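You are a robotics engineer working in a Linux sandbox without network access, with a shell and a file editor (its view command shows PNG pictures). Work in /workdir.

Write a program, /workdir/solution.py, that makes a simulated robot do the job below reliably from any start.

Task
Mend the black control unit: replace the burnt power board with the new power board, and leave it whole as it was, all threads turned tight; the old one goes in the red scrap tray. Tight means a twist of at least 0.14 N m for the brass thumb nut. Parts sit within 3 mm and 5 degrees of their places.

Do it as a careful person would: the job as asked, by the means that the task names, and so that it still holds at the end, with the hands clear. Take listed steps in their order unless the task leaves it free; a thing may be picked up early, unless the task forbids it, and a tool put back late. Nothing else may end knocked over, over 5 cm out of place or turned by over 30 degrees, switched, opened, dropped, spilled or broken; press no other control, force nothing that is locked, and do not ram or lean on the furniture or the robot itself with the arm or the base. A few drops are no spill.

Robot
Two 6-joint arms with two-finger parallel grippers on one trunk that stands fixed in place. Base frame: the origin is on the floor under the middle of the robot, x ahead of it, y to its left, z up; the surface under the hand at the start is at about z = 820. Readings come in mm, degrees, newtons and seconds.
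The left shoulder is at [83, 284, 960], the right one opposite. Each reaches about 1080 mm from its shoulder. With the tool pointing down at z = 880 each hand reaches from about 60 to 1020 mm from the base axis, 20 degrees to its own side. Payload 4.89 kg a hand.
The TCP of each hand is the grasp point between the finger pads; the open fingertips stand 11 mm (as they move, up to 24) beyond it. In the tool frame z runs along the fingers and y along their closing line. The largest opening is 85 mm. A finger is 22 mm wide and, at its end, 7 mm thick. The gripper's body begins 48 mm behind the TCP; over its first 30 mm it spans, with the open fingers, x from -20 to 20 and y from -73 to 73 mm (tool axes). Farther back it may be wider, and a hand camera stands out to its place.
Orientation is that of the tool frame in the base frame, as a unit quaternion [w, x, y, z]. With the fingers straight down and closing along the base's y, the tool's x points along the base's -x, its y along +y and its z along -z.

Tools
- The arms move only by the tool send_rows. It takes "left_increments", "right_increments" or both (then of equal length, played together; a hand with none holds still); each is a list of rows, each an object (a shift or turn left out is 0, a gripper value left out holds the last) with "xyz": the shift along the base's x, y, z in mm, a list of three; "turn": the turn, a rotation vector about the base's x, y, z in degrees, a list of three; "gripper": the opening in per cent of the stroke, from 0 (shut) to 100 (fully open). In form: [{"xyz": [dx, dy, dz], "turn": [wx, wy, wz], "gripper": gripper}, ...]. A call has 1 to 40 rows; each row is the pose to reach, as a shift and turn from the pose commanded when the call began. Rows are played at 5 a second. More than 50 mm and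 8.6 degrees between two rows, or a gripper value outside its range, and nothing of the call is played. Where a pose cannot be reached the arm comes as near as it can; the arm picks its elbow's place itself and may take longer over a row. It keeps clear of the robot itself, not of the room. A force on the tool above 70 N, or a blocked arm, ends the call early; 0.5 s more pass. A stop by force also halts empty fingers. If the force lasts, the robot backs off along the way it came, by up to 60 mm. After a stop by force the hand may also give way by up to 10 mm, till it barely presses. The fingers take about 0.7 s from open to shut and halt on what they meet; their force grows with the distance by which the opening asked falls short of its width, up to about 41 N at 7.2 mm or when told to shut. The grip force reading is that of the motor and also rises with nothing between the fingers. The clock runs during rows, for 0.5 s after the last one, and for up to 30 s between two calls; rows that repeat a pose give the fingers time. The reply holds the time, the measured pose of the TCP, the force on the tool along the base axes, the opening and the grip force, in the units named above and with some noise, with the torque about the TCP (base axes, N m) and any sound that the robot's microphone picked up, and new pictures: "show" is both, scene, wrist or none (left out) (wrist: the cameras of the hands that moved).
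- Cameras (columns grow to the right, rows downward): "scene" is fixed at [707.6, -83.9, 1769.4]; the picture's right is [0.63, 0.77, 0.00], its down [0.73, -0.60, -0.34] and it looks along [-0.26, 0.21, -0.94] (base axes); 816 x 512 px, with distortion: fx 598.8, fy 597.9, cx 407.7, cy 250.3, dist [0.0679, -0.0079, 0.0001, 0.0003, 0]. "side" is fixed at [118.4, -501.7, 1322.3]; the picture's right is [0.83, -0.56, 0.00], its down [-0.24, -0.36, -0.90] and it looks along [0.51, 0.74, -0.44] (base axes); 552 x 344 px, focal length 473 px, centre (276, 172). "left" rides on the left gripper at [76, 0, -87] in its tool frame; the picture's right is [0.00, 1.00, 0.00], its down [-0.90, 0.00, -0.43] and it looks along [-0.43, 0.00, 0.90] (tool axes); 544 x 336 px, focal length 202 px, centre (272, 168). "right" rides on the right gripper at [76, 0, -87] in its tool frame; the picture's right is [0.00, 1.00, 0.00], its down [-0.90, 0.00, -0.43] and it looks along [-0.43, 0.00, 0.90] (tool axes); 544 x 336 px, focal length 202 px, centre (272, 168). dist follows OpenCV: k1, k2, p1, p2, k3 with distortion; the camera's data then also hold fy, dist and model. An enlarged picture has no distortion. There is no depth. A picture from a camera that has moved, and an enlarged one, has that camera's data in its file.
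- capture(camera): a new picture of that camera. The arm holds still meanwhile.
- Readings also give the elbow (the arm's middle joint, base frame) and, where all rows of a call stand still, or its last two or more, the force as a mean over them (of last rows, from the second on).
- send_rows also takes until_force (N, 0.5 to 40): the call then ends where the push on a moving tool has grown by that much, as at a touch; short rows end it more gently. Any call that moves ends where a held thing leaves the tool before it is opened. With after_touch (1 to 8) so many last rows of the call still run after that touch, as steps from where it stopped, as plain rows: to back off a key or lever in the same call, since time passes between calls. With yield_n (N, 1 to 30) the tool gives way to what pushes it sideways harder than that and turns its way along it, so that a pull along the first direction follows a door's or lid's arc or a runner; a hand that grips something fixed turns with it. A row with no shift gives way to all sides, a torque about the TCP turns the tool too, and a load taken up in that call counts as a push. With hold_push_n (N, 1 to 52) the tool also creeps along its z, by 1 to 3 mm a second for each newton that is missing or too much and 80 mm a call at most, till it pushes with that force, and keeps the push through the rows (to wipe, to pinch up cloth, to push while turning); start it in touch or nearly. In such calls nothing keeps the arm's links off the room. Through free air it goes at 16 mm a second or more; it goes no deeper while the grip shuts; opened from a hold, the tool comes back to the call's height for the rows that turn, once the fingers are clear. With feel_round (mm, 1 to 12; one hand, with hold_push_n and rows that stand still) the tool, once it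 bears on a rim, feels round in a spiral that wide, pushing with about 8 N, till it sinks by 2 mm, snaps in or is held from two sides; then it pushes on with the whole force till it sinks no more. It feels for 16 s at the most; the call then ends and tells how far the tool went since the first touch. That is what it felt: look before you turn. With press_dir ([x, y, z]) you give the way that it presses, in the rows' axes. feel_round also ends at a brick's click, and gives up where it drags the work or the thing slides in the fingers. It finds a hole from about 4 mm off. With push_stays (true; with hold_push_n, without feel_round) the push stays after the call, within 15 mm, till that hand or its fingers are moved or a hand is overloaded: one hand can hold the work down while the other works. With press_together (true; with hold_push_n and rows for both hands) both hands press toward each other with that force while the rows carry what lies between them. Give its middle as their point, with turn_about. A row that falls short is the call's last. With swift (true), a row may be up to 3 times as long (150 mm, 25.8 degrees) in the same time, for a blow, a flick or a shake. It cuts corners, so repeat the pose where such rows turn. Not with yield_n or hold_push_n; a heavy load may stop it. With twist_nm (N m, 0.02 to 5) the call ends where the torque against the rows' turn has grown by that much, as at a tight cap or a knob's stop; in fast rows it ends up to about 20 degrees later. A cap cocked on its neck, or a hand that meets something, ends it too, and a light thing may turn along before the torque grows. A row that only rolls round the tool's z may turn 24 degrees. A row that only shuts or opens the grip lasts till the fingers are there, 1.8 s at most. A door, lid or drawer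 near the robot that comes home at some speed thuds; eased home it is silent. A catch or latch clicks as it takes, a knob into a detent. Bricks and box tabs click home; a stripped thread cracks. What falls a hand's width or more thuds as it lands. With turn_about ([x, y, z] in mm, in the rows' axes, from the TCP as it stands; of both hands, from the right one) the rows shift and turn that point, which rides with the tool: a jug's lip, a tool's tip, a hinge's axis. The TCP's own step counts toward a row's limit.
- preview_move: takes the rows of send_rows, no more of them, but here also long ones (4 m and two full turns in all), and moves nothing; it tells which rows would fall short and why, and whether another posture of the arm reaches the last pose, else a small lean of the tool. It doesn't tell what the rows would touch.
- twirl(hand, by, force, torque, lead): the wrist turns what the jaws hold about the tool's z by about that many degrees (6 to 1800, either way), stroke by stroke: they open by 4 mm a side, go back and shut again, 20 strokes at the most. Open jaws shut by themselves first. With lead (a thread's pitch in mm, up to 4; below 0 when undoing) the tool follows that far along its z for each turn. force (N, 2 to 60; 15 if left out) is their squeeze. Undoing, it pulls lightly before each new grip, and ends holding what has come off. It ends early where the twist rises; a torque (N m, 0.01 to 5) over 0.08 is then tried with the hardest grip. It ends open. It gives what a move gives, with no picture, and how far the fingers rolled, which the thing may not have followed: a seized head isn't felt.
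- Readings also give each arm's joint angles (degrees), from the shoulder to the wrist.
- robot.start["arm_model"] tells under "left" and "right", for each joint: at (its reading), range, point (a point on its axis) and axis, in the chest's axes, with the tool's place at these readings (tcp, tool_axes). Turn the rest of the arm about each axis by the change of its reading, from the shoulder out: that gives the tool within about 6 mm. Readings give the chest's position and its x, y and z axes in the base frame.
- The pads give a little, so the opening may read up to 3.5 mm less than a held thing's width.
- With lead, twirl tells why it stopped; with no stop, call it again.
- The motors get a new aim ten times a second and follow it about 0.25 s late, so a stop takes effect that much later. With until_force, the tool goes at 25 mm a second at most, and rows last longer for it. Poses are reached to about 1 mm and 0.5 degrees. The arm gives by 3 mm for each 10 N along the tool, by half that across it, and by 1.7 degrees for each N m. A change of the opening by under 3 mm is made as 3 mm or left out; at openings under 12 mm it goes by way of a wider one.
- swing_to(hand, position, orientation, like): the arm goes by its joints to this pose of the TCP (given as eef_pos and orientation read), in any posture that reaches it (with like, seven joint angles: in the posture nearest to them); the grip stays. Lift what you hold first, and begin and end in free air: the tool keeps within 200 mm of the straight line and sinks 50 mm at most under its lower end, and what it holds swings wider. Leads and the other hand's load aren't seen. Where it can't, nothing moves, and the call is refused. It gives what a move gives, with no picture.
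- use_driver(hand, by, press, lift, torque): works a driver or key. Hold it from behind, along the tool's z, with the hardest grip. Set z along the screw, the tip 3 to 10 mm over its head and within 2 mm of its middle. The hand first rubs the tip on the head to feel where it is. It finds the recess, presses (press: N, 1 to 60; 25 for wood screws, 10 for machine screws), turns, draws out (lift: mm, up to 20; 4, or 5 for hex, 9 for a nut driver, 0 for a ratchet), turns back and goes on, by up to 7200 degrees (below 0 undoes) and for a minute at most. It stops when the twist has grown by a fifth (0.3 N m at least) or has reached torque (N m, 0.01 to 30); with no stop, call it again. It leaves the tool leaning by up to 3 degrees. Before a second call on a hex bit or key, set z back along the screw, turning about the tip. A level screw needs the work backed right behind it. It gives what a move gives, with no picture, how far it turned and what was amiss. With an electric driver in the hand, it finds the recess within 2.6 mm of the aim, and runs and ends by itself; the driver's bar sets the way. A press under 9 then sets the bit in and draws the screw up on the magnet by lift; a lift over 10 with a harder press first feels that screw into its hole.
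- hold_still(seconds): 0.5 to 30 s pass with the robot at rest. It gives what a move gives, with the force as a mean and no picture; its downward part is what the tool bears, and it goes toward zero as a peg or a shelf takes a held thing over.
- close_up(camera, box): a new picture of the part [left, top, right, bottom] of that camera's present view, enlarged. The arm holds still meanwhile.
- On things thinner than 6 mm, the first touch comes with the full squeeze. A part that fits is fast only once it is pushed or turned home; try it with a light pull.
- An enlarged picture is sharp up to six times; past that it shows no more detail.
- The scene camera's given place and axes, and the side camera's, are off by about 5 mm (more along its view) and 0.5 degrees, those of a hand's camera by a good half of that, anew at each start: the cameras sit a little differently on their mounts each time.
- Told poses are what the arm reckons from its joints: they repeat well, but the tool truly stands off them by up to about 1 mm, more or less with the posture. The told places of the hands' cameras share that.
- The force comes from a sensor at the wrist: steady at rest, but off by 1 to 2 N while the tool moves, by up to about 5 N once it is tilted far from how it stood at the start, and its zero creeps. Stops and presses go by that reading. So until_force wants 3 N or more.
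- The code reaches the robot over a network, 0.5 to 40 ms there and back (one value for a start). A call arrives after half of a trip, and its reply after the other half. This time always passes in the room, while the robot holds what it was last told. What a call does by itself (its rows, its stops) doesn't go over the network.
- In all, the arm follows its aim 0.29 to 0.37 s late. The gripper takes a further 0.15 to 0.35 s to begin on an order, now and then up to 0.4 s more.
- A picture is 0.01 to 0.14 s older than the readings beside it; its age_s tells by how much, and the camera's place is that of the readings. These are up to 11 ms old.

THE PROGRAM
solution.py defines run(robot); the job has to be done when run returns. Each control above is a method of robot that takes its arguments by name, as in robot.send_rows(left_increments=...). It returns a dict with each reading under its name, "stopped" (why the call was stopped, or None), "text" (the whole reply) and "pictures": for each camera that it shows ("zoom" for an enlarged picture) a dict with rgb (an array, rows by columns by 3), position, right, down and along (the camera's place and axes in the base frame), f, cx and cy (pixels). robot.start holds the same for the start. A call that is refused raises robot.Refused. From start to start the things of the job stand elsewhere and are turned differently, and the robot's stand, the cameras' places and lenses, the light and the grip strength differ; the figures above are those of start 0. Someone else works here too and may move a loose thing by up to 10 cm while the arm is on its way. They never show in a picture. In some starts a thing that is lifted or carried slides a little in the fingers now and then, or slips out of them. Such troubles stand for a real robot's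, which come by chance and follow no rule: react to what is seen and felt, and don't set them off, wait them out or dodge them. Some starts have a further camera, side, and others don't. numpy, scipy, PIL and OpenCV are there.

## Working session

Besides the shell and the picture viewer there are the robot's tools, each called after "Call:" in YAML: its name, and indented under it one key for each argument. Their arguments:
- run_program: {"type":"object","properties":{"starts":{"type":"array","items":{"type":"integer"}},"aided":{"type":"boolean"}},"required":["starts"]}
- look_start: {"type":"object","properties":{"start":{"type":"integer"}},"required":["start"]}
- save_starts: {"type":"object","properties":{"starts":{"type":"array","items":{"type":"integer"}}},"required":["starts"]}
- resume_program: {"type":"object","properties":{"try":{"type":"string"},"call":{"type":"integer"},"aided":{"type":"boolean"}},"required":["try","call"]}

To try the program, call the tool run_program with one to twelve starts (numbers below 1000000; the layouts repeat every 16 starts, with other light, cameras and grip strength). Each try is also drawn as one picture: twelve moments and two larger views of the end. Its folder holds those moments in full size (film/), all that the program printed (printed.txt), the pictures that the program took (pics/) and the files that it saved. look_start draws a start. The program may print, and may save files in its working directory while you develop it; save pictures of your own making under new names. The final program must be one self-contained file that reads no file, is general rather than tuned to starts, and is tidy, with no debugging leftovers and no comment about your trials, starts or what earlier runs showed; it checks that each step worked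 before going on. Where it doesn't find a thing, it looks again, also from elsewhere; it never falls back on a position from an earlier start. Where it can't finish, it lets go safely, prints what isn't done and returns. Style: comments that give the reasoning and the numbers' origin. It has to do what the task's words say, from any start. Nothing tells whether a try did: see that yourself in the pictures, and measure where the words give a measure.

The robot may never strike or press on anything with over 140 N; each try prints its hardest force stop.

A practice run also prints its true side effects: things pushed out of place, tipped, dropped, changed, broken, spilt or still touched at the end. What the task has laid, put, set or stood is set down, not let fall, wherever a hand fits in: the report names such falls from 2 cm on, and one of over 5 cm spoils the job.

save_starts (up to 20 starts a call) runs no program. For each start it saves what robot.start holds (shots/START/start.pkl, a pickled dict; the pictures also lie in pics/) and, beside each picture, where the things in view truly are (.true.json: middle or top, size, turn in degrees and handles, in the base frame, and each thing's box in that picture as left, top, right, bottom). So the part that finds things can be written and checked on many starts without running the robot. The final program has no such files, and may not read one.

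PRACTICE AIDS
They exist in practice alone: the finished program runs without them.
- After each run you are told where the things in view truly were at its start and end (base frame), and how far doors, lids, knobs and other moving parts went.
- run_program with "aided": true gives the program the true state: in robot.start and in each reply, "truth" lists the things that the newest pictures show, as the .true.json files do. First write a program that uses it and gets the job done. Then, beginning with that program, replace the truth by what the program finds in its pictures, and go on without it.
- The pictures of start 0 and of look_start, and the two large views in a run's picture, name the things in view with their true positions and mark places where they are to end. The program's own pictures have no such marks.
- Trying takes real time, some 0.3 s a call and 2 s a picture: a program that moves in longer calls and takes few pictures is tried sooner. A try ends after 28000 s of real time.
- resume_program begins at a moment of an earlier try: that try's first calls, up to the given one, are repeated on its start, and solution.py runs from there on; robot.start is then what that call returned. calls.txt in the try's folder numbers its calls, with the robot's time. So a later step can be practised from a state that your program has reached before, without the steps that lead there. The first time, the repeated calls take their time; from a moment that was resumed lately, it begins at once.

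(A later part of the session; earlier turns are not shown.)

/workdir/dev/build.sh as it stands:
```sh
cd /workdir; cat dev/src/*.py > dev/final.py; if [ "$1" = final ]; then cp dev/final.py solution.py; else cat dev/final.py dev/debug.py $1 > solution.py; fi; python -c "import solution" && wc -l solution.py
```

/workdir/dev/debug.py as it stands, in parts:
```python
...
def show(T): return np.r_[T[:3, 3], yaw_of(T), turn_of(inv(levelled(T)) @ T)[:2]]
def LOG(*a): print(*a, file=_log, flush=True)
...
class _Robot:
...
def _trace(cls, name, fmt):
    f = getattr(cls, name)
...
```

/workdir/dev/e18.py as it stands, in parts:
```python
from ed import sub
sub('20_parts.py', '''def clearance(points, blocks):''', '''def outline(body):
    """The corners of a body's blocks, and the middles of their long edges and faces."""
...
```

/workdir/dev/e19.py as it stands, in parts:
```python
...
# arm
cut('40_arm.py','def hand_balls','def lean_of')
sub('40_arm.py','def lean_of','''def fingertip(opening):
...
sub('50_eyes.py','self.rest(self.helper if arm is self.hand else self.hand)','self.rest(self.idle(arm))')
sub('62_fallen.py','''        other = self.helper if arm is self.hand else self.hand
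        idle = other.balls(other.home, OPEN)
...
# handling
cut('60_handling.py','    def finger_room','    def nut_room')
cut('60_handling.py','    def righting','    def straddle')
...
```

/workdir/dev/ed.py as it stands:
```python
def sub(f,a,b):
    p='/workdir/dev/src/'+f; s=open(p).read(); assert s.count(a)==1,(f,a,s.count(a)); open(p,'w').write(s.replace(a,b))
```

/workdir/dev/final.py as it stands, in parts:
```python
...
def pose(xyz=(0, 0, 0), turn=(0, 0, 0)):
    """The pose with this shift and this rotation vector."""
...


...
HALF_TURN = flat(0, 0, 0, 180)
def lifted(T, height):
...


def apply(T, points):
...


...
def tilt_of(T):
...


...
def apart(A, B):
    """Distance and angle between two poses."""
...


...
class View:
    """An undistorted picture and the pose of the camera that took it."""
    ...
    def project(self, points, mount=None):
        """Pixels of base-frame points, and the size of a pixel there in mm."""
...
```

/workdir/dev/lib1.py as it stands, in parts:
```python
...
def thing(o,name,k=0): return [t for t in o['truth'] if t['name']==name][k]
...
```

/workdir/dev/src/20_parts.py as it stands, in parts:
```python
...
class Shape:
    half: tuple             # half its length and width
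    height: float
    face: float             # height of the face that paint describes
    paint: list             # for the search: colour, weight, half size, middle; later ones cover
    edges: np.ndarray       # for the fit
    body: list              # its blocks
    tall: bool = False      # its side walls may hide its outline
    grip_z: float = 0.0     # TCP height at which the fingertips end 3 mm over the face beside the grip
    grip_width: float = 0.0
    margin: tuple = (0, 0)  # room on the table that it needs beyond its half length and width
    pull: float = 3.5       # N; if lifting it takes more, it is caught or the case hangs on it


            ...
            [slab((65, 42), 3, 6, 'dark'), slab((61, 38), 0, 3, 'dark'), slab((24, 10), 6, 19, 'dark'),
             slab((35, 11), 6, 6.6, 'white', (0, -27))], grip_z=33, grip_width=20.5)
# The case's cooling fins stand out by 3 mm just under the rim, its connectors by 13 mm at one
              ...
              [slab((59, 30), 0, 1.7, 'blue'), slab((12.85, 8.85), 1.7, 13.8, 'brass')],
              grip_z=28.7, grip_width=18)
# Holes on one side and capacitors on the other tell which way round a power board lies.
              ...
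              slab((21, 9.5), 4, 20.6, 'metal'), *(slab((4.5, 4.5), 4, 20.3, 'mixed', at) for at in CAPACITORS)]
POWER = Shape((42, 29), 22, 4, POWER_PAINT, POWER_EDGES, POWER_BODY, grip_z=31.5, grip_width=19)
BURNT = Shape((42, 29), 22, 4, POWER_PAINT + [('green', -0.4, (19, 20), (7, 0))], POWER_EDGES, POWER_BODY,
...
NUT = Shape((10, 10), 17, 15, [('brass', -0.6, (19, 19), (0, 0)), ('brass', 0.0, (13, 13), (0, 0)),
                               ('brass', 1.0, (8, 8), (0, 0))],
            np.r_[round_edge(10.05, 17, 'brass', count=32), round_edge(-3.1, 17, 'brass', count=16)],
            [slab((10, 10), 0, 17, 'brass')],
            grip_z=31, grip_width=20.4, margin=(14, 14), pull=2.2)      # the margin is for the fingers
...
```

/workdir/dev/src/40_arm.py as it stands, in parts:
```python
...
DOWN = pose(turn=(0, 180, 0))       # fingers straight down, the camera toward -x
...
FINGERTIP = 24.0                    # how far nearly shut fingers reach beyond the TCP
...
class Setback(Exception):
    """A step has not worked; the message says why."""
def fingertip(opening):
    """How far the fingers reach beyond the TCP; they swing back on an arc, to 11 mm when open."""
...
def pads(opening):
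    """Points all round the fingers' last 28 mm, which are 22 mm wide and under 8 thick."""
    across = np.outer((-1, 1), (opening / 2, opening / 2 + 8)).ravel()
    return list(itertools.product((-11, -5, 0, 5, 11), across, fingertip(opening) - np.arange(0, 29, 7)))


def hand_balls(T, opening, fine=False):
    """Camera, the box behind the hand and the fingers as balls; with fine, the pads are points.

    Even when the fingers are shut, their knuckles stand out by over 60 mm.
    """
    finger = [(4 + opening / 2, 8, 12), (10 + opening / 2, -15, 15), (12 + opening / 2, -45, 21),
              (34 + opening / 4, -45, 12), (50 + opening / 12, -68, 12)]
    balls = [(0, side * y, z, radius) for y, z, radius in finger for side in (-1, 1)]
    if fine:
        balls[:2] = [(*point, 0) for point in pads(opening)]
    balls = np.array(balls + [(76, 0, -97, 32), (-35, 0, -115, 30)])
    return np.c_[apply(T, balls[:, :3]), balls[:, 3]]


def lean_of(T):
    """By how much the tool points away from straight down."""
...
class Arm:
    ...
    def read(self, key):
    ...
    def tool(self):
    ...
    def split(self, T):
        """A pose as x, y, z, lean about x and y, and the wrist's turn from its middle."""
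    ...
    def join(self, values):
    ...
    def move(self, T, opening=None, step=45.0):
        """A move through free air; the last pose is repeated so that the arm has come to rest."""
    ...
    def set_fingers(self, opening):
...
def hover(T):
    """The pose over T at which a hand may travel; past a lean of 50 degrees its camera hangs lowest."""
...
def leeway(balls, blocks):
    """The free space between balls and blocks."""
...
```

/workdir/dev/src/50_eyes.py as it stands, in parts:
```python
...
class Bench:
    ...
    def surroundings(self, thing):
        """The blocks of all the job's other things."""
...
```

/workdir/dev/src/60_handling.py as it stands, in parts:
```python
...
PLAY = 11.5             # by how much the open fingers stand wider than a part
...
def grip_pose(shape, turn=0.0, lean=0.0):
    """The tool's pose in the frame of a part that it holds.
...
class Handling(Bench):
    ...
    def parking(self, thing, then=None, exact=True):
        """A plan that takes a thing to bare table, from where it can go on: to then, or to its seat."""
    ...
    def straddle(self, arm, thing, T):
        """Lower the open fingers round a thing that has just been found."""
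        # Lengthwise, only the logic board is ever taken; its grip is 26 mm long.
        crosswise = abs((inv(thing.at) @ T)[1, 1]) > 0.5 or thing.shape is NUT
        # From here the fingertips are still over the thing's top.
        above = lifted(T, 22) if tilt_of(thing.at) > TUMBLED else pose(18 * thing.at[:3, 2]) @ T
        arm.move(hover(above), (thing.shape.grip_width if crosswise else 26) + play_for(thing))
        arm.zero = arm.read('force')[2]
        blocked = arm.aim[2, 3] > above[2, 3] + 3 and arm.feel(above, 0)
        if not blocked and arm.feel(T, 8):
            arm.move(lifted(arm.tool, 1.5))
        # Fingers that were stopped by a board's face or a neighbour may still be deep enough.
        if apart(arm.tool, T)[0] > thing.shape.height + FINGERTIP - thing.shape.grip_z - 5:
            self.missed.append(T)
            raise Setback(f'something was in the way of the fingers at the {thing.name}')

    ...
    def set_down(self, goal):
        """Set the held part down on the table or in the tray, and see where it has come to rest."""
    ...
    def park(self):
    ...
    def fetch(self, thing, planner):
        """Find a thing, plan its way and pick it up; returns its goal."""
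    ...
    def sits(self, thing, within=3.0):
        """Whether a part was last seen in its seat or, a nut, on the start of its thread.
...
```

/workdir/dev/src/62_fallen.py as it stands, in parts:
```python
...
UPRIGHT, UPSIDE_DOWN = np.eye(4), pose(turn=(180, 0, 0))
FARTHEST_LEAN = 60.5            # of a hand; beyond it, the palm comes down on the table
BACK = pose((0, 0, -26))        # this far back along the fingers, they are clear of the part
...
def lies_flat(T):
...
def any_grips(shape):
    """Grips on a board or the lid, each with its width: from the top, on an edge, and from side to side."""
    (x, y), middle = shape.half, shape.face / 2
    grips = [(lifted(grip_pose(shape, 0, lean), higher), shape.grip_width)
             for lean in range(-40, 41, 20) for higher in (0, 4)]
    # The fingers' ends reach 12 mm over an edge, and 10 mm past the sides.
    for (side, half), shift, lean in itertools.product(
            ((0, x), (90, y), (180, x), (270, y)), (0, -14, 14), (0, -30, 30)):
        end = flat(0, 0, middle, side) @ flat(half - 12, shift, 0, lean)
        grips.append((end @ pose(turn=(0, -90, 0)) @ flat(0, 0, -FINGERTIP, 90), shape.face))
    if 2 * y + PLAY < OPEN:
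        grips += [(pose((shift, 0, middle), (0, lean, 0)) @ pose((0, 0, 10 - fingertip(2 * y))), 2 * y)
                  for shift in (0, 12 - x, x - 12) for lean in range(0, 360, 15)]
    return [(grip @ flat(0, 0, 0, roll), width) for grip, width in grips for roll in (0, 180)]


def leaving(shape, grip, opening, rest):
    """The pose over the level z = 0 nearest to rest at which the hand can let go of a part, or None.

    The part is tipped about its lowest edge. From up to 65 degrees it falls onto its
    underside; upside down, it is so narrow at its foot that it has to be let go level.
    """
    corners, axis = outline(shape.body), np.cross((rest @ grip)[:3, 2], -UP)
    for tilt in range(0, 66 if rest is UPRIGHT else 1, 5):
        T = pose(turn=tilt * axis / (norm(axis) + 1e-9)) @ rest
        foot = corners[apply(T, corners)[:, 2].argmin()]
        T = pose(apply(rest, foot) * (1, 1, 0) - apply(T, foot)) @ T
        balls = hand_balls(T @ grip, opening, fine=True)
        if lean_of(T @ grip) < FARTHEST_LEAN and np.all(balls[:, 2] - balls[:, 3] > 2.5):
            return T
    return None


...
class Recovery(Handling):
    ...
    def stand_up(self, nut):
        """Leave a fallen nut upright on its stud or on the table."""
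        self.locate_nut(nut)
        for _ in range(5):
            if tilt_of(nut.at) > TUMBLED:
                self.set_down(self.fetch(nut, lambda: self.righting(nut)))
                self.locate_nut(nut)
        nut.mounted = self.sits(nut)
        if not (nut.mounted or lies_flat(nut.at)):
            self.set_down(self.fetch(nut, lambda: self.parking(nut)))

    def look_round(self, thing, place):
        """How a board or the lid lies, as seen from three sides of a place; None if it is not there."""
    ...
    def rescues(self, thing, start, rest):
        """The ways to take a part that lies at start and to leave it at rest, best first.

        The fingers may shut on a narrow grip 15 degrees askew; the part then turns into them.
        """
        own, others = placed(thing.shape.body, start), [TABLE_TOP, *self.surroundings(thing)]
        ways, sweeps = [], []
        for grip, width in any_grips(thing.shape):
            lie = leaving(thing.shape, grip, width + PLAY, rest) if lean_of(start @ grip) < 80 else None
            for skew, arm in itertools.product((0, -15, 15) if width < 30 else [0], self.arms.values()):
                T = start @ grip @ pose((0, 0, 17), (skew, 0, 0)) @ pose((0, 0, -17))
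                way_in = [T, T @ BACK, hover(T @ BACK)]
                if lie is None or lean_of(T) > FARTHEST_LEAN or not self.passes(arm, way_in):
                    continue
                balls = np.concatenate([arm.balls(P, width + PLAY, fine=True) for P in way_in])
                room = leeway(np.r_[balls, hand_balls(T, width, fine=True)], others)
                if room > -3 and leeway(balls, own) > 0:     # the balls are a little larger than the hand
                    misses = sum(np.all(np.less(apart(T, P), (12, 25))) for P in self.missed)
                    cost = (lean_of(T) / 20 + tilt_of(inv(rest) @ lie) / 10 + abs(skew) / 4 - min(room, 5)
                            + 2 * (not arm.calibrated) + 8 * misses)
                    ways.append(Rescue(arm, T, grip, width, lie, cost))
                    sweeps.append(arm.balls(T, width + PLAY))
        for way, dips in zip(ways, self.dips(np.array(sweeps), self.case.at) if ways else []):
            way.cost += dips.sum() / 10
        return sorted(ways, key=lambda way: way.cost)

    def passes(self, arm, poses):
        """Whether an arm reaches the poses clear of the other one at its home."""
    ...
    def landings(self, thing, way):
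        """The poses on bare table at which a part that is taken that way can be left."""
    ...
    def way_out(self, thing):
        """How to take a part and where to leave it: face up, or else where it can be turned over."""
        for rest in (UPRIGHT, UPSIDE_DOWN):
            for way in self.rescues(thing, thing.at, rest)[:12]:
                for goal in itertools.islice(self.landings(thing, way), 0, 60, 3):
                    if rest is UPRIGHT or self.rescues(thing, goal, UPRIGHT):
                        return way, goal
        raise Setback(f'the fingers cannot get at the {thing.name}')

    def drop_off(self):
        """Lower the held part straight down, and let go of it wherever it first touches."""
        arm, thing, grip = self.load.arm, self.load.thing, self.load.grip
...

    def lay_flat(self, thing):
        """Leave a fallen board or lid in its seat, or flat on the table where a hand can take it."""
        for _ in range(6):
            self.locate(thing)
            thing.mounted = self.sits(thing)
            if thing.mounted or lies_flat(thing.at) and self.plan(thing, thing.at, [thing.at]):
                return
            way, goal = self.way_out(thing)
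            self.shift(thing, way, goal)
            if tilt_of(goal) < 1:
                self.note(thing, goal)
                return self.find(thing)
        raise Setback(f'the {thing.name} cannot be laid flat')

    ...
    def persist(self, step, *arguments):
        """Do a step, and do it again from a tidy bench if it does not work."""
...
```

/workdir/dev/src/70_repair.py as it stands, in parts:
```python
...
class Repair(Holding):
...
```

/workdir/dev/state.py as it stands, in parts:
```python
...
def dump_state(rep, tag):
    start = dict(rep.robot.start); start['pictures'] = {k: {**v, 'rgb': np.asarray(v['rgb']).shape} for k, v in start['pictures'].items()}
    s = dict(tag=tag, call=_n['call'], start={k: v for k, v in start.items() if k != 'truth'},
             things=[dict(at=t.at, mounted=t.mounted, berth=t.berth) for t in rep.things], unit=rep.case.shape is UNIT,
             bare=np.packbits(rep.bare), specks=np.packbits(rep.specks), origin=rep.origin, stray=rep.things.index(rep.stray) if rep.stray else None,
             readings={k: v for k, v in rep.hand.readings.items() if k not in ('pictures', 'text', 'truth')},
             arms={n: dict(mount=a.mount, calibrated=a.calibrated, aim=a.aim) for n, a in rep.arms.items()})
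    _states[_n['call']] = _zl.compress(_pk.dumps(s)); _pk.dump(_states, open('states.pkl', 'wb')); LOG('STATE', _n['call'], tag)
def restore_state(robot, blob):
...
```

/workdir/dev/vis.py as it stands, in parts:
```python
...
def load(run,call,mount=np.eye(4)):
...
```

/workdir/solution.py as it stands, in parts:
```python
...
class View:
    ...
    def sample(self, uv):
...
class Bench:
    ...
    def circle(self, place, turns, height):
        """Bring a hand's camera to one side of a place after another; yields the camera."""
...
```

```bash
cd /workdir/dev; python - <<'EOF'
from ed import sub
sub('62_fallen.py','''            self.set_down(self.fetch(nut, lambda: self.parking(nut)))
''','''            self.fetch(nut, lambda: self.parking(nut))
            self.park()
''')
EOF
nproc; export OMP_NUM_THREADS=1; (python t33.py '032_start*' > /tmp/t33_032.txt; cat /tmp/t33_032.txt)
cat > t36.py <<'EOF'
import glob,pickle,sys,time,base64
for f in sorted(glob.glob('/workdir/dev/src/*.py')): exec(compile(open(f).read(),f,'exec'))
import pickle as _pk; _n={}
exec(open('/workdir/dev/state.py').read())
np.set_printoptions(precision=1,suppress=True,linewidth=170)
class R:
    class Refused(Exception): pass
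def job(a):
    run,c,T=a; rep=restore_state(R(),base64.b64encode(pickle.load(open(f'/workdir/runs/{run}/states.pkl','rb'))[c]))
    th=rep.stray; th.at=T; t=time.time(); rel=(inv(rep.case.at)@T)
    head=f'{run[9:]}:{c} {th.name[:5]} tilt {tilt_of(T):.0f} rel {rel[:3,3]}'
    try:
        way,goal=rep.way_out(th)
        return f'{head} -> {way.arm.name[0]} w{way.width:.0f} lean {lean_of(way.at):.0f} skew {apart(way.at,T@way.grip)[1]:.0f} cost {way.cost:.1f} | goal tilt {tilt_of(goal):.0f} lean {lean_of(goal@way.grip):.0f} {time.time()-t:.0f}s'
    except Setback as e: return f'{head} NONE {time.time()-t:.0f}s'
if __name__=='__main__':
    import multiprocessing as mp
    print('\n'.join(mp.Pool(2).map(job,sum((pickle.load(open(f'poses_{k}.pkl','rb')) for k in sys.argv[1:]),[]))))
EOF
python t36.py 031
```

```text
2
1:158 q 9548 tilt 40 [617.  36. 851.] t 12 | edges 0.90 38 [617.  37. 850.]
1:563 q 8800 tilt 23 [ 732. -130.  843.] t 8 | edges 0.89 22 [ 732. -129.  842.]
1:616 q 8325 tilt 40 [633.  34. 851.] t 12 | edges 0.89 38 [634.  35. 850.]
1:789 q 10793 tilt 1 [709.  -5. 830.] t 12 | edges 0.64 1 [709.  -5. 830.]
1:825 q 9278 tilt 39 [ 565. -103.  852.] t 12 | edges 0.69 38 [ 566. -102.  851.]
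1:880 q 13219 tilt 27 [534.  17. 849.] t 12 | edges 0.90 26 [533.  17. 848.]
1:965 q 7038 tilt 1 [ 631. -157.  827.] t 7 | edges 0.94 0 [ 631. -157.  828.]
1:1001 q 9973 tilt 2 [608.  -4. 872.] t 7 | edges 0.87 1 [608.  -4. 872.]
1:1055 q 7342 tilt 1 [ 615. -144.  827.] t 6 | edges 0.97 0 [ 615. -144.  828.]
1:1091 q 6408 tilt 1 [711. -10. 827.] t 7 | edges 0.86 1 [711. -10. 828.]
1:1127 q 7818 tilt 28 [706. -13. 854.] t 7 | edges 0.94 28 [706. -13. 854.]
11:157 q 4246 tilt 20 [ 623. -144.  880.] t 12 | edges 0.74 19 [ 624. -143.  878.]
11:213 q 5750 tilt 44 [ 535. -164.  853.] t 12 | edges 0.78 39 [ 538. -163.  852.]
11:292 q 12023 tilt 23 [581. -34. 853.] t 12 | edges 0.68 22 [581. -35. 852.]
11:348 q 11669 tilt 11 [717. -82. 840.] t 12 | edges 0.83 10 [717. -81. 838.]
11:403 q 9114 tilt 18 [ 640. -167.  880.] t 13 | edges 0.73 18 [ 641. -167.  879.]
11:457 q 8400 tilt 39 [ 735. -197.  851.] t 11 | edges 0.90 38 [ 735. -197.  851.]
15:188 q 10327 tilt 1 [661. -54. 871.] t 8 | edges 0.90 0 [660. -54. 872.]
15:243 q 6523 tilt 12 [ 722. -146.  833.] t 7 | edges 0.77 10 [ 722. -146.  833.]
2:184 q 6912 tilt 33 [530. -62. 874.] t 8 | edges 0.85 34 [530. -63. 873.]
2:276 q 7217 tilt 2 [ 541. -166.  827.] t 8 | edges 0.91 0 [ 542. -166.  828.]
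2:312 q 9085 tilt 177 [ 610. -147.  827.] t 8 
5:153 q 6665 tilt 40 [565. -13. 850.] t 12 | edges 0.80 38 [565. -13. 851.]
7:156 q 11448 tilt 28 [ 650. -150.  878.] t 13 | edges 0.76 14 [ 654. -151.  871.]
7:211 q 8048 tilt 44 [642. -84. 857.] t 12 | edges 0.77 37 [646. -84. 853.]
7:303 q 10842 tilt 38 [ 748. -237.  850.] t 11 | edges 0.86 37 [ 747. -237.  851.]
8:158 q 4665 tilt 39 [ 792. -198.  851.] t 10 | edges 0.74 37 [ 792. -196.  852.]
9:159 q 5841 tilt 40 [ 814. -181.  850.] t 11 | edges 0.79 37 [ 814. -181.  851.]
11:213 new p tilt 16 rel [-6.7  3.9 19.5] -> r w19 lean 4 skew 0 cost -4.8 | goal tilt 0 lean 20 1s
11:268 new p tilt 2 rel [-47.6 -86.1   1.5] -> r w19 lean 2 skew 0 cost 2.7 | goal tilt 0 lean 0 1s
11:304 new p tilt 24 rel [-130.8   41.    12.8] -> r w19 lean 24 skew 0 cost -3.8 | goal tilt 0 lean 0 1s
11:360 new p tilt 178 rel [ -6.1 110.7  24.9] -> r w58 lean 2 skew 0 cost -4.9 | goal tilt 180 lean 0 1s
200:214 new p tilt 21 rel [-0.3 -0.5 19.1] -> r w19 lean 6 skew 15 cost -1.0 | goal tilt 0 lean 0 1s
202:209 new p tilt 45 rel [20.3  3.7 35.1] -> r w19 lean 5 skew 0 cost -4.7 | goal tilt 0 lean 40 1s
209:248 new p tilt 171 rel [ -33.4 -119.6   27.3] -> l w58 lean 54 skew 0 cost 106.7 | goal tilt 65 lean 55 1s
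211:248 new p tilt 2 rel [ 20.7 -32.6  46.1] -> r w19 lean 2 skew 0 cost -4.9 | goal tilt 0 lean 0 1s
213:216 new p tilt 53 rel [-9.8 -2.4 28.8] -> r w4 lean 37 skew 0 cost -0.2 | goal tilt 30 lean 60 1s
215:224 new p tilt 38 rel [-90.4 -11.8  25.2] -> r w19 lean 2 skew 0 cost -4.9 | goal tilt 0 lean 40 1s
5:212 new p tilt 178 rel [ -9.4 117.1  25.6] -> r w58 lean 2 skew 0 cost -4.8 | goal tilt 180 lean 0 1s
7:215 new p tilt 113 rel [ 9.5 -5.8 31.4] -> r w4 lean 23 skew 0 cost -0.8 | goal tilt 30 lean 60 1s
9:217 new p tilt 135 rel [ 25.3 142.4  22.6] -> r w4 lean 45 skew 0 cost 2.9 | goal tilt 30 lean 60 1s
```

```bash
cd /workdir/dev; export OMP_NUM_THREADS=1; python - <<'EOF'
from ed import sub
sub('62_fallen.py','for shift in (0, 12 - x, x - 12) for lean in range(0, 360, 15)]','for shift in (0, 12 - x, x - 12) for lean in range(0, 360, 5)]')
sub('62_fallen.py','From up to 65 degrees','From up to 70 degrees')
sub('62_fallen.py','range(0, 66 if rest','range(0, 71 if rest')
sub('62_fallen.py','''        """How to take a part and where to leave it: face up, or else where it can be turned over."""
        for rest in (UPRIGHT, UPSIDE_DOWN):
            for way in self.rescues(thing, thing.at, rest)[:12]:
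                for goal in itertools.islice(self.landings(thing, way), 0, 60, 3):
                    if rest is UPRIGHT or self.rescues(thing, goal, UPRIGHT):
                        return way, goal
''','''        """How to take a part and where to leave it: face up, or else where it can be turned over.

        That costs 10 at the most where nothing is in the way.
        """
        direct = self.rescues(thing, thing.at, UPRIGHT)[:30]
        for way in [way for way in direct if way.cost < 10] + self.rescues(thing, thing.at, UPSIDE_DOWN)[:3] + direct:
            for goal in itertools.islice(self.landings(thing, way), 0, 90, 3):
                if tilt_of(goal) < 90 or any(then.cost < 10 for then in self.rescues(thing, goal, UPRIGHT)):
                    return way, goal
''')
EOF
python t36.py 031 032
```

```text
11:213 new p tilt 16 rel [-6.7  3.9 19.5] -> r w19 lean 4 skew 0 cost -4.8 | goal tilt 0 lean 20 2s
11:268 new p tilt 2 rel [-47.6 -86.1   1.5] -> r w19 lean 2 skew 0 cost 2.7 | goal tilt 0 lean 0 2s
11:304 new p tilt 24 rel [-130.8   41.    12.8] -> r w19 lean 24 skew 0 cost -3.8 | goal tilt 0 lean 0 2s
11:360 new p tilt 178 rel [ -6.1 110.7  24.9] -> r w58 lean 2 skew 0 cost -4.9 | goal tilt 180 lean 0 2s
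200:214 new p tilt 21 rel [-0.3 -0.5 19.1] -> r w19 lean 6 skew 15 cost -1.0 | goal tilt 0 lean 0 1s
202:209 new p tilt 45 rel [20.3  3.7 35.1] -> r w19 lean 5 skew 0 cost -4.7 | goal tilt 0 lean 40 2s
209:248 new p tilt 171 rel [ -33.4 -119.6   27.3] -> r w58 lean 7 skew 0 cost -4.6 | goal tilt 180 lean 10 2s
211:248 new p tilt 2 rel [ 20.7 -32.6  46.1] -> r w19 lean 2 skew 0 cost -4.9 | goal tilt 0 lean 0 2s
213:216 new p tilt 53 rel [-9.8 -2.4 28.8] -> r w4 lean 37 skew 0 cost -0.2 | goal tilt 30 lean 60 1s
215:224 new p tilt 38 rel [-90.4 -11.8  25.2] -> r w19 lean 2 skew 0 cost -4.9 | goal tilt 0 lean 40 2s
5:212 new p tilt 178 rel [ -9.4 117.1  25.6] -> r w58 lean 2 skew 0 cost -4.8 | goal tilt 180 lean 0 2s
7:215 new p tilt 113 rel [ 9.5 -5.8 31.4] -> r w4 lean 23 skew 0 cost -0.8 | goal tilt 30 lean 60 1s
9:217 new p tilt 135 rel [ 25.3 142.4  22.6] -> r w4 lean 45 skew 0 cost 2.9 | goal tilt 30 lean 60 1s
1:158 lid tilt 40 rel [-75.8  67.9  23.7] -> r w20 lean 40 skew 0 cost -3.0 | goal tilt 0 lean 0 1s
1:563 lid tilt 23 rel [103.7  -1.3  14.2] -> r w20 lean 23 skew 0 cost -3.8 | goal tilt 0 lean 0 1s
1:616 lid tilt 40 rel [-60.1  74.   23.5] -> r w20 lean 40 skew 0 cost -3.0 | goal tilt 0 lean 0 1s
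1:789 lid tilt 1 rel [21.8 88.1  0.2] -> r w20 lean 1 skew 0 cost -4.9 | goal tilt 0 lean 0 1s
1:825 lid tilt 39 rel [-44.8 -67.   24.6] -> r w20 lean 53 skew 0 cost -1.6 | goal tilt 0 lean 40 1s
1:880 lid tilt 27 rel [-133.8    7.7   20.5] -> r w20 lean 27 skew 0 cost -3.6 | goal tilt 0 lean 0 1s
1:965 logic tilt 1 rel [ 39.5 -81.2  -0.6] -> r w18 lean 16 skew 15 cost 1.9 | goal tilt 0 lean 0 1s
1:1001 logic tilt 2 rel [-63.8  34.1  45. ] -> r w18 lean 2 skew 0 cost -4.9 | goal tilt 0 lean 0 2s
1:1055 logic tilt 1 rel [ 18.8 -79.4  -0.5] -> r w18 lean 16 skew 15 cost 1.5 | goal tilt 0 lean 0 1s
1:1091 logic tilt 1 rel [26.2 85.8 -0.3] -> r w18 lean 20 skew 0 cost -1.5 | goal tilt 0 lean 20 1s
1:1127 logic tilt 28 rel [23.  76.6 27.3] -> r w18 lean 23 skew 0 cost -3.9 | goal tilt 0 lean 20 1s
11:157 lid tilt 20 rel [-14.3   2.8  50.9] -> r w20 lean 17 skew 0 cost -4.1 | goal tilt 0 lean 20 1s
11:213 lid tilt 44 rel [-57.1 -71.4  26.2] -> r w6 lean 59 skew 15 cost 4.7 | goal tilt 30 lean 60 1s
11:292 lid tilt 23 rel [-119.3   41.1   24. ] -> r w20 lean 22 skew 0 cost -3.9 | goal tilt 0 lean 20 1s
11:348 lid tilt 11 rel [  3.  112.9  10.3] -> r w20 lean 9 skew 0 cost -4.5 | goal tilt 0 lean 20 1s
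11:403 lid tilt 18 rel [17.9 -3.8 50.6] -> r w20 lean 13 skew 0 cost -4.4 | goal tilt 0 lean 20 1s
11:457 lid tilt 39 rel [97.3 42.6 23.3] -> r w20 lean 43 skew 0 cost -2.9 | goal tilt 0 lean 20 1s
15:188 logic tilt 1 rel [-22.4  37.7  43.6] -> r w18 lean 1 skew 0 cost -5.0 | goal tilt 0 lean 0 1s
15:243 logic tilt 12 rel [-14.8 -73.8   6.1] NONE 1s
2:184 logic tilt 33 rel [-27.4   9.6  48. ] -> r w18 lean 25 skew 0 cost -3.6 | goal tilt 0 lean 20 2s
2:276 logic tilt 2 rel [-54.2 -88.4  -0.6] -> r w18 lean 40 skew 0 cost 11.3 | goal tilt 0 lean 40 2s
2:312 logic tilt 177 rel [ 16.6 -95.8  14.2] NONE 1s
5:153 lid tilt 40 rel [-18.6  73.2  22.6] -> r w20 lean 40 skew 0 cost -3.0 | goal tilt 0 lean 0 1s
7:156 lid tilt 28 rel [  6.6 -38.9  49.8] -> r w20 lean 28 skew 0 cost -3.6 | goal tilt 0 lean 0 1s
7:211 lid tilt 44 rel [-53.8 -64.6  30.1] -> r w20 lean 44 skew 0 cost -2.8 | goal tilt 0 lean 0 1s
7:303 lid tilt 38 rel [60.2 70.7 22.6] -> r w20 lean 42 skew 0 cost -2.9 | goal tilt 0 lean 20 1s
8:158 lid tilt 39 rel [ 29.6 -65.3  23.4] -> r w20 lean 39 skew 0 cost -3.1 | goal tilt 0 lean 0 1s
9:159 lid tilt 40 rel [12.8 64.3 22.7] -> r w20 lean 54 skew 0 cost -2.3 | goal tilt 0 lean 40 1s
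```

```bash
cd /workdir/dev; cat > x5.py <<'EOF'
def run(robot):
    rep = Repair(robot); h = rep.hand
    rep.rest(rep.helper)
    T = pose((680, -40, 1330), (0, -85, 0)) @ DOWN @ HALF_TURN
    T = h.join(np.r_[680, -40, 1330, 0, -85, 0]); h.move(T); print(h.tool.round(2))
    out = []
    for o in (14, 30, 70):
        h.set_fingers(o); h.move(h.aim)
        v = View(robot.start['pictures']['scene']); uv = v.project(apply(h.tool, (0, 0, -35)))[0]
        p = robot.close_up(camera='scene', box=[int(uv[0] - 130), int(uv[1] - 110), int(uv[0] + 130), int(uv[1] + 110)])['pictures']['zoom']
        out.append((p, h.tool, float(h.read('gripper_width'))))
    _pk.dump(out, open('hand.pkl', 'wb'))
EOF
sh build.sh dev/x5.py
```

```text
2319 solution.py
```

Call:
run_program:
  starts: [0]

```text
start 0: the program ran to its end; ended at 13 s after 11 calls; force stops 0; side effects: none; picture: runs/033_start0/film.png
truly, at the start (base frame, mm): control unit case middle [671.0, 37.0, 850.0], turned -67.0 degrees; new power board middle [493.0, -34.0, 831.0], turned -34.0 degrees; control unit lid middle [668.0, 43.0, 870.0], turned -67.0 degrees; brass thumb nut middle [647.0, 91.0, 875.0], turned -67.0 degrees; brass thumb nut middle [689.0, -5.0, 875.0], turned -67.0 degrees; ctl scrap top [469.0, 194.0, 824.0], turned -47.0 degrees; steel parts dish middle [573.0, 290.0, 841.0], turned -45.0 degrees; soft paint brush middle [714.0, 361.0, 828.0], turned -37.0 degrees; red scrap tray middle [469.0, 194.0, 831.0], turned -47.0 degrees; wash bowl middle [753.0, 499.0, 854.0], turned -45.0 degrees; smoky glass fuse middle [734.0, 186.0, 825.0], turned -59.0 degrees; clear glass fuse middle [716.0, 153.0, 825.0], turned -33.0 degrees; lab beaker middle [863.0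, 340.0, 867.0], turned -45.0 degrees; power lock switch middle [795.0, 115.0, 853.0], turned to -13.0 degrees (shut -13.0, open 13.0); scrubbing brush middle [887.0, 442.0, 837.0], turned -25.0 degrees
truly, at the end (base frame, mm): control unit case middle [671.0, 37.0, 850.0], turned -67.0 degrees; new power board middle [493.0, -34.0, 831.0], turned -34.0 degrees; control unit lid middle [668.0, 43.0, 870.0], turned -67.0 degrees; brass thumb nut middle [647.0, 91.0, 875.0], turned -67.0 degrees; brass thumb nut middle [689.0, -5.0, 875.0], turned -67.0 degrees; ctl scrap top [469.0, 194.0, 824.0], turned -47.0 degrees; steel parts dish middle [573.0, 290.0, 841.0], turned -45.0 degrees; red scrap tray middle [469.0, 194.0, 831.0], turned -47.0 degrees
truly, parts that move: power lock switch turns from -13 (shut) to 13 (open) degrees: -13 at the start, -13 to -13 on the way, -13 at the end
[[  -0.08   -0.03    1.    679.3 ]
 [  -0.35    0.93   -0.    -39.8 ]
 [  -0.93   -0.35   -0.09 1330.4 ]
 [   0.      0.      0.      1.  ]]
```

```bash
cd /workdir/dev; cp final_v30.py ../solution.py; cat > t37.py <<'EOF'
exec(open('/workdir/dev/vis.py').read())
ims=[]
for p,T,w in pickle.load(open('/workdir/runs/033_start0/hand.pkl','rb')):
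    v=View(p); y,z=np.meshgrid(np.arange(-80,80,.33),np.arange(40,-110,-.33)); g=np.dstack([0*y,y,z])
    im=(255*(v.sample(v.project(apply(T,g))[0])/255)**.6)[...,::-1].astype(np.uint8).copy()
    px=lambda y,z:(int((y+80)/.33),int((40-z)/.33))
    for b in hand_balls(np.eye(4),w,True):
        if b[0]==0 and b[1]>0: cv2.circle(im,px(b[1],b[2]),max(1,int(b[3]/.33)),(0,255,0),1)
    for k in range(-80,80,10): cv2.line(im,px(k,40),px(k,37),(0,0,255))
    for k in range(-110,40,10): cv2.line(im,px(-80,k),px(-77,k),(0,0,255))
    ims.append(im); print(w)
cv2.imwrite('a.png',np.hstack(ims))
EOF
python t37.py
```

```text
14.0
30.0
69.9
```

View /workdir/dev/a.png

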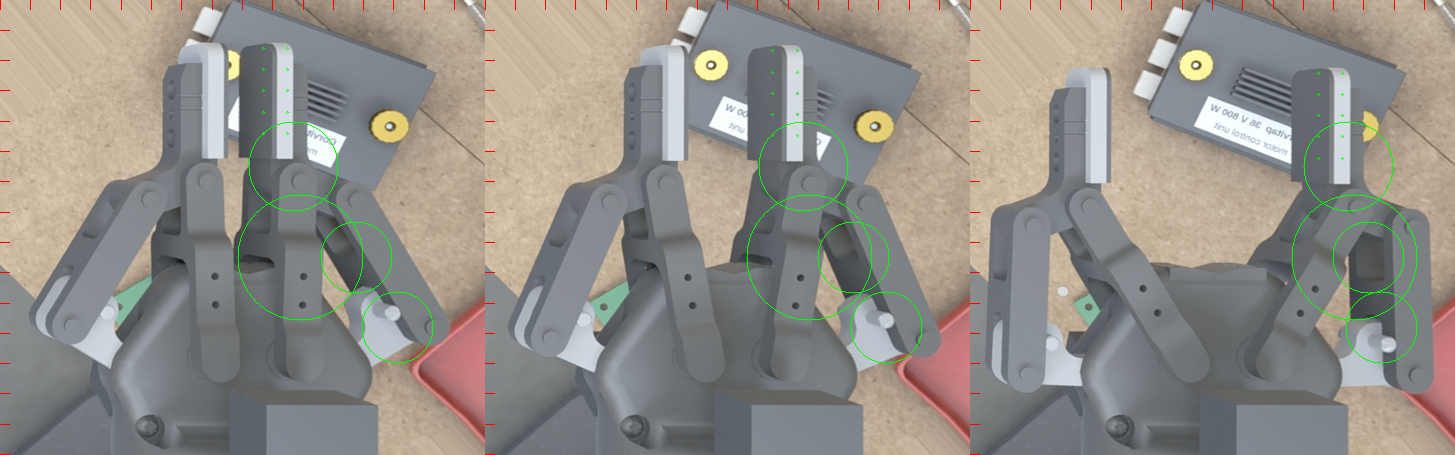

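```bash
cd /workdir/dev; export OMP_NUM_THREADS=1; python - <<'EOF'
from ed import sub
sub('40_arm.py','''    """Points all round the fingers' last 28 mm, which are 22 mm wide and under 8 thick."""
    across = np.outer((-1, 1), (opening / 2, opening / 2 + 8)).ravel()
    return list(itertools.product((-11, -5, 0, 5, 11), across, fingertip(opening) - np.arange(0, 29, 7)))
''','''    """Points on both faces of the fingers, which are 22 mm wide and thicken from 7 mm to 31 at the joint."""
    return [(x, side * (opening / 2 + thick), fingertip(opening) - back)
            for x, side, back in itertools.product((-11, -5, 0, 5, 11), (-1, 1), range(0, 49, 6))
            for thick in (0, 7 + back / 2)]
''')
sub('40_arm.py','balls[:2] = ','balls[:4] = ')
sub('20_parts.py','''    grip_width: float = 0.0
''','''    grip_width: float = 0.0     # of what it is taken by: fins, heat sink or can
    grip_length: float = 0.0
''')
sub('20_parts.py',"(0, -27))], grip_z=33, grip_width=20.5)","(0, -27))], grip_z=33, grip_width=20.5, grip_length=48)")
sub('20_parts.py',"grip_z=28.7, grip_width=18)","grip_z=28.7, grip_width=18, grip_length=26)")
sub('20_parts.py',"POWER_BODY, grip_z=31.5, grip_width=19)","POWER_BODY, grip_z=31.5, grip_width=19, grip_length=42)")
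sub('20_parts.py',"              grip_z=31.5, grip_width=19)","              grip_z=31.5, grip_width=19, grip_length=42)")
sub('60_handling.py','''        # Lengthwise, only the logic board is ever taken; its grip is 26 mm long.
        crosswise = abs((inv(thing.at) @ T)[1, 1]) > 0.5 or thing.shape is NUT
''','''        shape = thing.shape
        crosswise = abs((inv(thing.at) @ T)[1, 1]) > 0.5 or shape is NUT
''')
sub('60_handling.py','(thing.shape.grip_width if crosswise else 26)','(shape.grip_width if crosswise else shape.grip_length)')
sub('60_handling.py','> thing.shape.height + FINGERTIP - thing.shape.grip_z - 5','> shape.height + FINGERTIP - shape.grip_z - 5')
sub('62_fallen.py','''    grips = [(lifted(grip_pose(shape, 0, lean), higher), shape.grip_width)
             for lean in range(-40, 41, 20) for higher in (0, 4)]
''','''    grips = [(lifted(grip_pose(shape, turn, lean), higher + fingertip(width) - FINGERTIP), width)
             for turn, width in ((0, shape.grip_width), (90, shape.grip_length))
             for lean in range(-40, 41, 20) for higher in (0, 4)]
''')
sub('62_fallen.py','''                way_in = [T, T @ BACK, hover(T @ BACK)]
                if lie is None or lean_of(T) > FARTHEST_LEAN or not self.passes(arm, way_in):
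                    continue
                balls = np.concatenate([arm.balls(P, width + PLAY, fine=True) for P in way_in])
                room = leeway(np.r_[balls, hand_balls(T, width, fine=True)], others)
                if room > -3 and leeway(balls, own) > 0:     # the balls are a little larger than the hand
                    misses = sum(np.all(np.less(apart(T, P), (12, 25))) for P in self.missed)
                    cost = (lean_of(T) / 20 + tilt_of(inv(rest) @ lie) / 10 + abs(skew) / 4 - min(room, 5)
                            + 2 * (not arm.calibrated) + 8 * misses)
''','''                way_in = [T, T @ pose((0, 0, -7)), T @ pose((0, 0, -14)), T @ BACK, hover(T @ BACK)]
                if lie is None or lean_of(T) > FARTHEST_LEAN or not self.passes(arm, way_in):
                    continue
                balls = [arm.balls(P, width + PLAY, fine=True) for P in way_in]
                room = np.minimum([leeway(some, others) for some in balls], 5)
                # The hand is taken to be a little larger than it is, so a tight place is worth a try.
                if room[2:].min() > 0 and leeway(np.concatenate(balls), own) > 0:
                    misses = sum(np.all(np.less(apart(T, P), (12, 25))) for P in self.missed)
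                    cost = (lean_of(T) / 20 + tilt_of(inv(rest) @ lie) / 10 + abs(skew) / 4 - room.min()
                            + 6 * np.sum(room < 0.5) + 2 * (not arm.calibrated) + 8 * misses)
''')
EOF
python t36.py 031 032
```

```text
11:213 new p tilt 16 rel [-6.7  3.9 19.5] -> r w19 lean 4 skew 0 cost -4.8 | goal tilt 0 lean 20 3s
11:268 new p tilt 2 rel [-47.6 -86.1   1.5] -> r w42 lean 2 skew 0 cost -4.9 | goal tilt 0 lean 0 4s
11:304 new p tilt 24 rel [-130.8   41.    12.8] -> r w42 lean 16 skew 0 cost -4.2 | goal tilt 0 lean 40 4s
11:360 new p tilt 178 rel [ -6.1 110.7  24.9] -> r w58 lean 2 skew 0 cost -4.9 | goal tilt 180 lean 0 3s
200:214 new p tilt 21 rel [-0.3 -0.5 19.1] -> r w42 lean 2 skew 0 cost -0.9 | goal tilt 0 lean 20 3s
202:209 new p tilt 45 rel [20.3  3.7 35.1] -> r w19 lean 5 skew 0 cost -4.7 | goal tilt 0 lean 40 4s
209:248 new p tilt 171 rel [ -33.4 -119.6   27.3] -> r w58 lean 9 skew 0 cost -4.6 | goal tilt 180 lean 0 5s
211:248 new p tilt 2 rel [ 20.7 -32.6  46.1] -> r w19 lean 2 skew 0 cost -4.9 | goal tilt 0 lean 0 3s
213:216 new p tilt 53 rel [-9.8 -2.4 28.8] -> r w4 lean 37 skew 0 cost 0.4 | goal tilt 30 lean 60 2s
215:224 new p tilt 38 rel [-90.4 -11.8  25.2] -> r w19 lean 2 skew 0 cost -4.9 | goal tilt 0 lean 40 4s
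5:212 new p tilt 178 rel [ -9.4 117.1  25.6] -> r w58 lean 2 skew 0 cost -4.9 | goal tilt 180 lean 0 4s
7:215 new p tilt 113 rel [ 9.5 -5.8 31.4] -> r w4 lean 23 skew 0 cost -0.8 | goal tilt 30 lean 60 1s
9:217 new p tilt 135 rel [ 25.3 142.4  22.6] -> r w4 lean 45 skew 0 cost 2.9 | goal tilt 30 lean 60 2s
1:158 lid tilt 40 rel [-75.8  67.9  23.7] -> r w48 lean 0 skew 0 cost -5.0 | goal tilt 0 lean 40 2s
1:563 lid tilt 23 rel [103.7  -1.3  14.2] -> r w48 lean 3 skew 0 cost -4.8 | goal tilt 0 lean 20 1s
1:616 lid tilt 40 rel [-60.1  74.   23.5] -> r w48 lean 0 skew 0 cost -5.0 | goal tilt 0 lean 40 2s
1:789 lid tilt 1 rel [21.8 88.1  0.2] -> r w20 lean 1 skew 0 cost -4.9 | goal tilt 0 lean 0 1s
1:825 lid tilt 39 rel [-44.8 -67.   24.6] -> r w48 lean 1 skew 0 cost -4.9 | goal tilt 0 lean 40 2s
1:880 lid tilt 27 rel [-133.8    7.7   20.5] -> r w48 lean 8 skew 0 cost -4.6 | goal tilt 0 lean 20 2s
1:965 logic tilt 1 rel [ 39.5 -81.2  -0.6] -> r w26 lean 1 skew 0 cost -4.9 | goal tilt 0 lean 0 4s
1:1001 logic tilt 2 rel [-63.8  34.1  45. ] -> r w18 lean 2 skew 0 cost -4.9 | goal tilt 0 lean 0 4s
1:1055 logic tilt 1 rel [ 18.8 -79.4  -0.5] -> r w26 lean 1 skew 0 cost -5.0 | goal tilt 0 lean 0 4s
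1:1091 logic tilt 1 rel [26.2 85.8 -0.3] -> r w26 lean 1 skew 0 cost -4.9 | goal tilt 0 lean 0 3s
1:1127 logic tilt 28 rel [23.  76.6 27.3] -> r w26 lean 16 skew 0 cost -4.2 | goal tilt 0 lean 20 3s
11:157 lid tilt 20 rel [-14.3   2.8  50.9] -> r w48 lean 13 skew 0 cost -4.4 | goal tilt 0 lean 20 2s
11:213 lid tilt 44 rel [-57.1 -71.4  26.2] -> r w48 lean 4 skew 0 cost -4.8 | goal tilt 0 lean 40 2s
11:292 lid tilt 23 rel [-119.3   41.1   24. ] -> r w48 lean 11 skew 0 cost -4.4 | goal tilt 0 lean 20 2s
11:348 lid tilt 11 rel [  3.  112.9  10.3] -> r w20 lean 9 skew 0 cost -4.5 | goal tilt 0 lean 20 1s
11:403 lid tilt 18 rel [17.9 -3.8 50.6] -> r w20 lean 13 skew 0 cost -4.4 | goal tilt 0 lean 20 2s
11:457 lid tilt 39 rel [97.3 42.6 23.3] -> r w48 lean 1 skew 0 cost -4.9 | goal tilt 0 lean 40 1s
15:188 logic tilt 1 rel [-22.4  37.7  43.6] -> r w18 lean 1 skew 0 cost -5.0 | goal tilt 0 lean 0 4s
15:243 logic tilt 12 rel [-14.8 -73.8   6.1] -> r w26 lean 8 skew 0 cost -4.6 | goal tilt 0 lean 20 4s
2:184 logic tilt 33 rel [-27.4   9.6  48. ] -> r w26 lean 21 skew 0 cost -3.9 | goal tilt 0 lean 20 4s
2:276 logic tilt 2 rel [-54.2 -88.4  -0.6] -> r w26 lean 2 skew 0 cost -3.7 | goal tilt 0 lean 0 4s
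2:312 logic tilt 177 rel [ 16.6 -95.8  14.2] NONE 2s
5:153 lid tilt 40 rel [-18.6  73.2  22.6] -> r w48 lean 0 skew 0 cost -5.0 | goal tilt 0 lean 40 2s
7:156 lid tilt 28 rel [  6.6 -38.9  49.8] -> r w48 lean 11 skew 0 cost -4.5 | goal tilt 0 lean 20 2s
7:211 lid tilt 44 rel [-53.8 -64.6  30.1] -> r w48 lean 5 skew 0 cost -4.7 | goal tilt 0 lean 40 2s
7:303 lid tilt 38 rel [60.2 70.7 22.6] -> r w48 lean 2 skew 0 cost -4.9 | goal tilt 0 lean 40 1s
8:158 lid tilt 39 rel [ 29.6 -65.3  23.4] -> r w48 lean 1 skew 0 cost -4.9 | goal tilt 0 lean 40 1s
9:159 lid tilt 40 rel [12.8 64.3 22.7] -> r w48 lean 0 skew 0 cost -5.0 | goal tilt 0 lean 40 1s
```

```bash
cd /workdir/dev; python - <<'EOF'
from ed import sub
sub('62_fallen.py','''    def lay_flat(self, thing):
        """Leave a fallen board or lid in its seat, or flat on the table where a hand can take it."""
''','''    def handy(self, thing):
        """Whether a part lies flat on the table, with room for its usual grip."""
        plan = lies_flat(thing.at) and self.plan(thing, thing.at, [thing.at])
        return plan and leeway(hand_balls(thing.at @ plan.grip, thing.shape.grip_width + PLAY, fine=True),
                               self.surroundings(thing)) > 5

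    def lay_flat(self, thing):
        """Leave a fallen board or lid in its seat, or flat on the table where a hand can take it."""
''')
sub('62_fallen.py','lies_flat(thing.at) and self.plan(thing, thing.at, [thing.at]):\n                return','self.handy(thing):\n                return')
EOF
cat > mkres.py <<'EOF'
import pickle,base64,sys,zlib
out={}
for a in sys.argv[1:]:
    run,c=a.split(':'); b=pickle.load(open(f'/workdir/runs/{run}/states.pkl','rb'))[int(c)]
    out[tuple(float(v) for v in pickle.loads(zlib.decompress(b))['readings']['right_eef_pos'])]=base64.b64encode(b).decode()
open('x_res.py','w').write(f'BLOBS = {out!r}\n'+'''
ATTEMPTS = 4
def run(robot):
    key = min(BLOBS, key=lambda k: norm(np.subtract(k, robot.start['right_eef_pos'])))
    rep = restore_state(_Robot(robot), BLOBS[key]); done = []; thing = rep.stray
    def step():
        if not done: done.append(1); raise Setback('dropped')
    try: rep.persist(step); print('OK', show(thing.at), thing.mounted)
    except Setback as e: print('FAILED', e)
''')
EOF
cat >> debug.py <<'EOF'
_trace(Repair, 'locate_nut', lambda s, r, t: (t.name, show(t.at), 'sits', s.sits(t)))
_trace(Repair, 'look_round', lambda s, r, t, p: (t.name, p[:2], None if r is None else (show(r), round(tilt_of(r)))))
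_trace(Repair, 'way_out', lambda s, r, t: (t.name, r[0].arm.name, 'w', r[0].width, 'lean %.0f skew %.0f cost %.1f' % (lean_of(r[0].at), apart(r[0].at, t.at @ r[0].grip)[1], r[0].cost), 'goal', r[1][:2, 3], 'tilt %.0f lean %.0f' % (tilt_of(r[1]), lean_of(r[1] @ r[0].grip))))
_fb = fit_body
def fit_body(*a):
    T, q = _fb(*a); LOG('      body', a[0][0].call, 'q %.0f' % q, show(T), 'tilt %.0f' % tilt_of(T)); return T, q
EOF
python mkres.py 031_start11:360 031_start209:248 031_start5:212 031_start7:215 031_start9:217 031_start213:216 031_start202:209 032_start2:312 032_start11:213; sh build.sh "dev/state.py dev/x_res.py"
```

```text
2374 solution.py
```

Call:
resume_program:
  try: "031_start5"
  call: 212

```text
start 5: the program ran to its end; ended at 559 s after 50 calls; force stops 0; side effects: none; picture: runs/034_start5/film.png
truly, at the start (base frame, mm): control unit case middle [579.0, -96.0, 850.0], turned -7.0 degrees; new power board middle [703.0, -21.0, 831.0], turned -77.0 degrees; control unit lid middle [572.0, -95.0, 870.0], turned -7.0 degrees; brass thumb nut middle [521.0, -89.0, 875.0], turned -7.0 degrees; brass thumb nut middle [624.0, -101.0, 875.0], turned -7.0 degrees; ctl scrap top [413.0, 5.0, 824.0], turned -45.0 degrees; steel parts dish middle [608.0, 184.0, 841.0], turned -45.0 degrees; red scrap tray middle [413.0, 5.0, 831.0], turned -45.0 degrees; soft paint brush middle [749.0, 255.0, 828.0], turned -37.0 degrees; clear glass fuse middle [751.0, 47.0, 825.0], turned -33.0 degrees; smoky glass fuse middle [770.0, 79.0, 825.0], turned -59.0 degrees
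truly, at the end (base frame, mm): control unit case middle [583.0, -97.0, 850.0], turned -7.0 degrees; new power board middle [688.0, 5.0, 831.0], turned 132.0 degrees; control unit lid middle [766.0, -138.0, 829.0], turned 15.0 degrees; blue logic board middle [581.0, 46.0, 827.0], turned 12.0 degrees; brass thumb nut middle [478.0, 89.0, 828.0], turned 24.0 degrees; brass thumb nut middle [664.0, -195.0, 828.0], turned -28.0 degrees; burnt power board middle [413.0, 6.0, 835.0], turned -26.0 degrees; ctl scrap top [413.0, 5.0, 824.0], turned -45.0 degrees; clear glass fuse middle [751.0, 47.0, 825.0], turned -33.0 degrees; smoky glass fuse middle [770.0, 79.0, 825.0], turned -59.0 degrees; power lock switch middle [830.0, 9.0, 853.0], turned to -13.0 degrees (shut -13.0, open 13.0); throttle knob middle [865.0, -26.0, 860.0], turned to 0.0 degrees (shut 0.0, open 230.0); test throttle box middle [852.0, -17.0, 834.0], turned -45.0 degrees; steel parts dish middle [608.0, 184.0, 841.0], turned -45.0 degrees; soft paint brush middle [749.0, 255.0, 828.0], turned -37.0 degrees; spare motor controller middle [940.0, 50.0, 838.0], turned -45.0 degrees
truly, parts that move: power lock switch turns from -13 (shut) to 13 (open) degrees: -13 at the start, -13 to -13 on the way, -13 at the end; throttle knob turns from 0 (shut) to 230 (open) degrees: 0 at the start, 0 to 0 on the way, 0 at the end
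Trying again: dropped.
OK [688.07   5.7  820.   132.11   0.     0.  ] False
```

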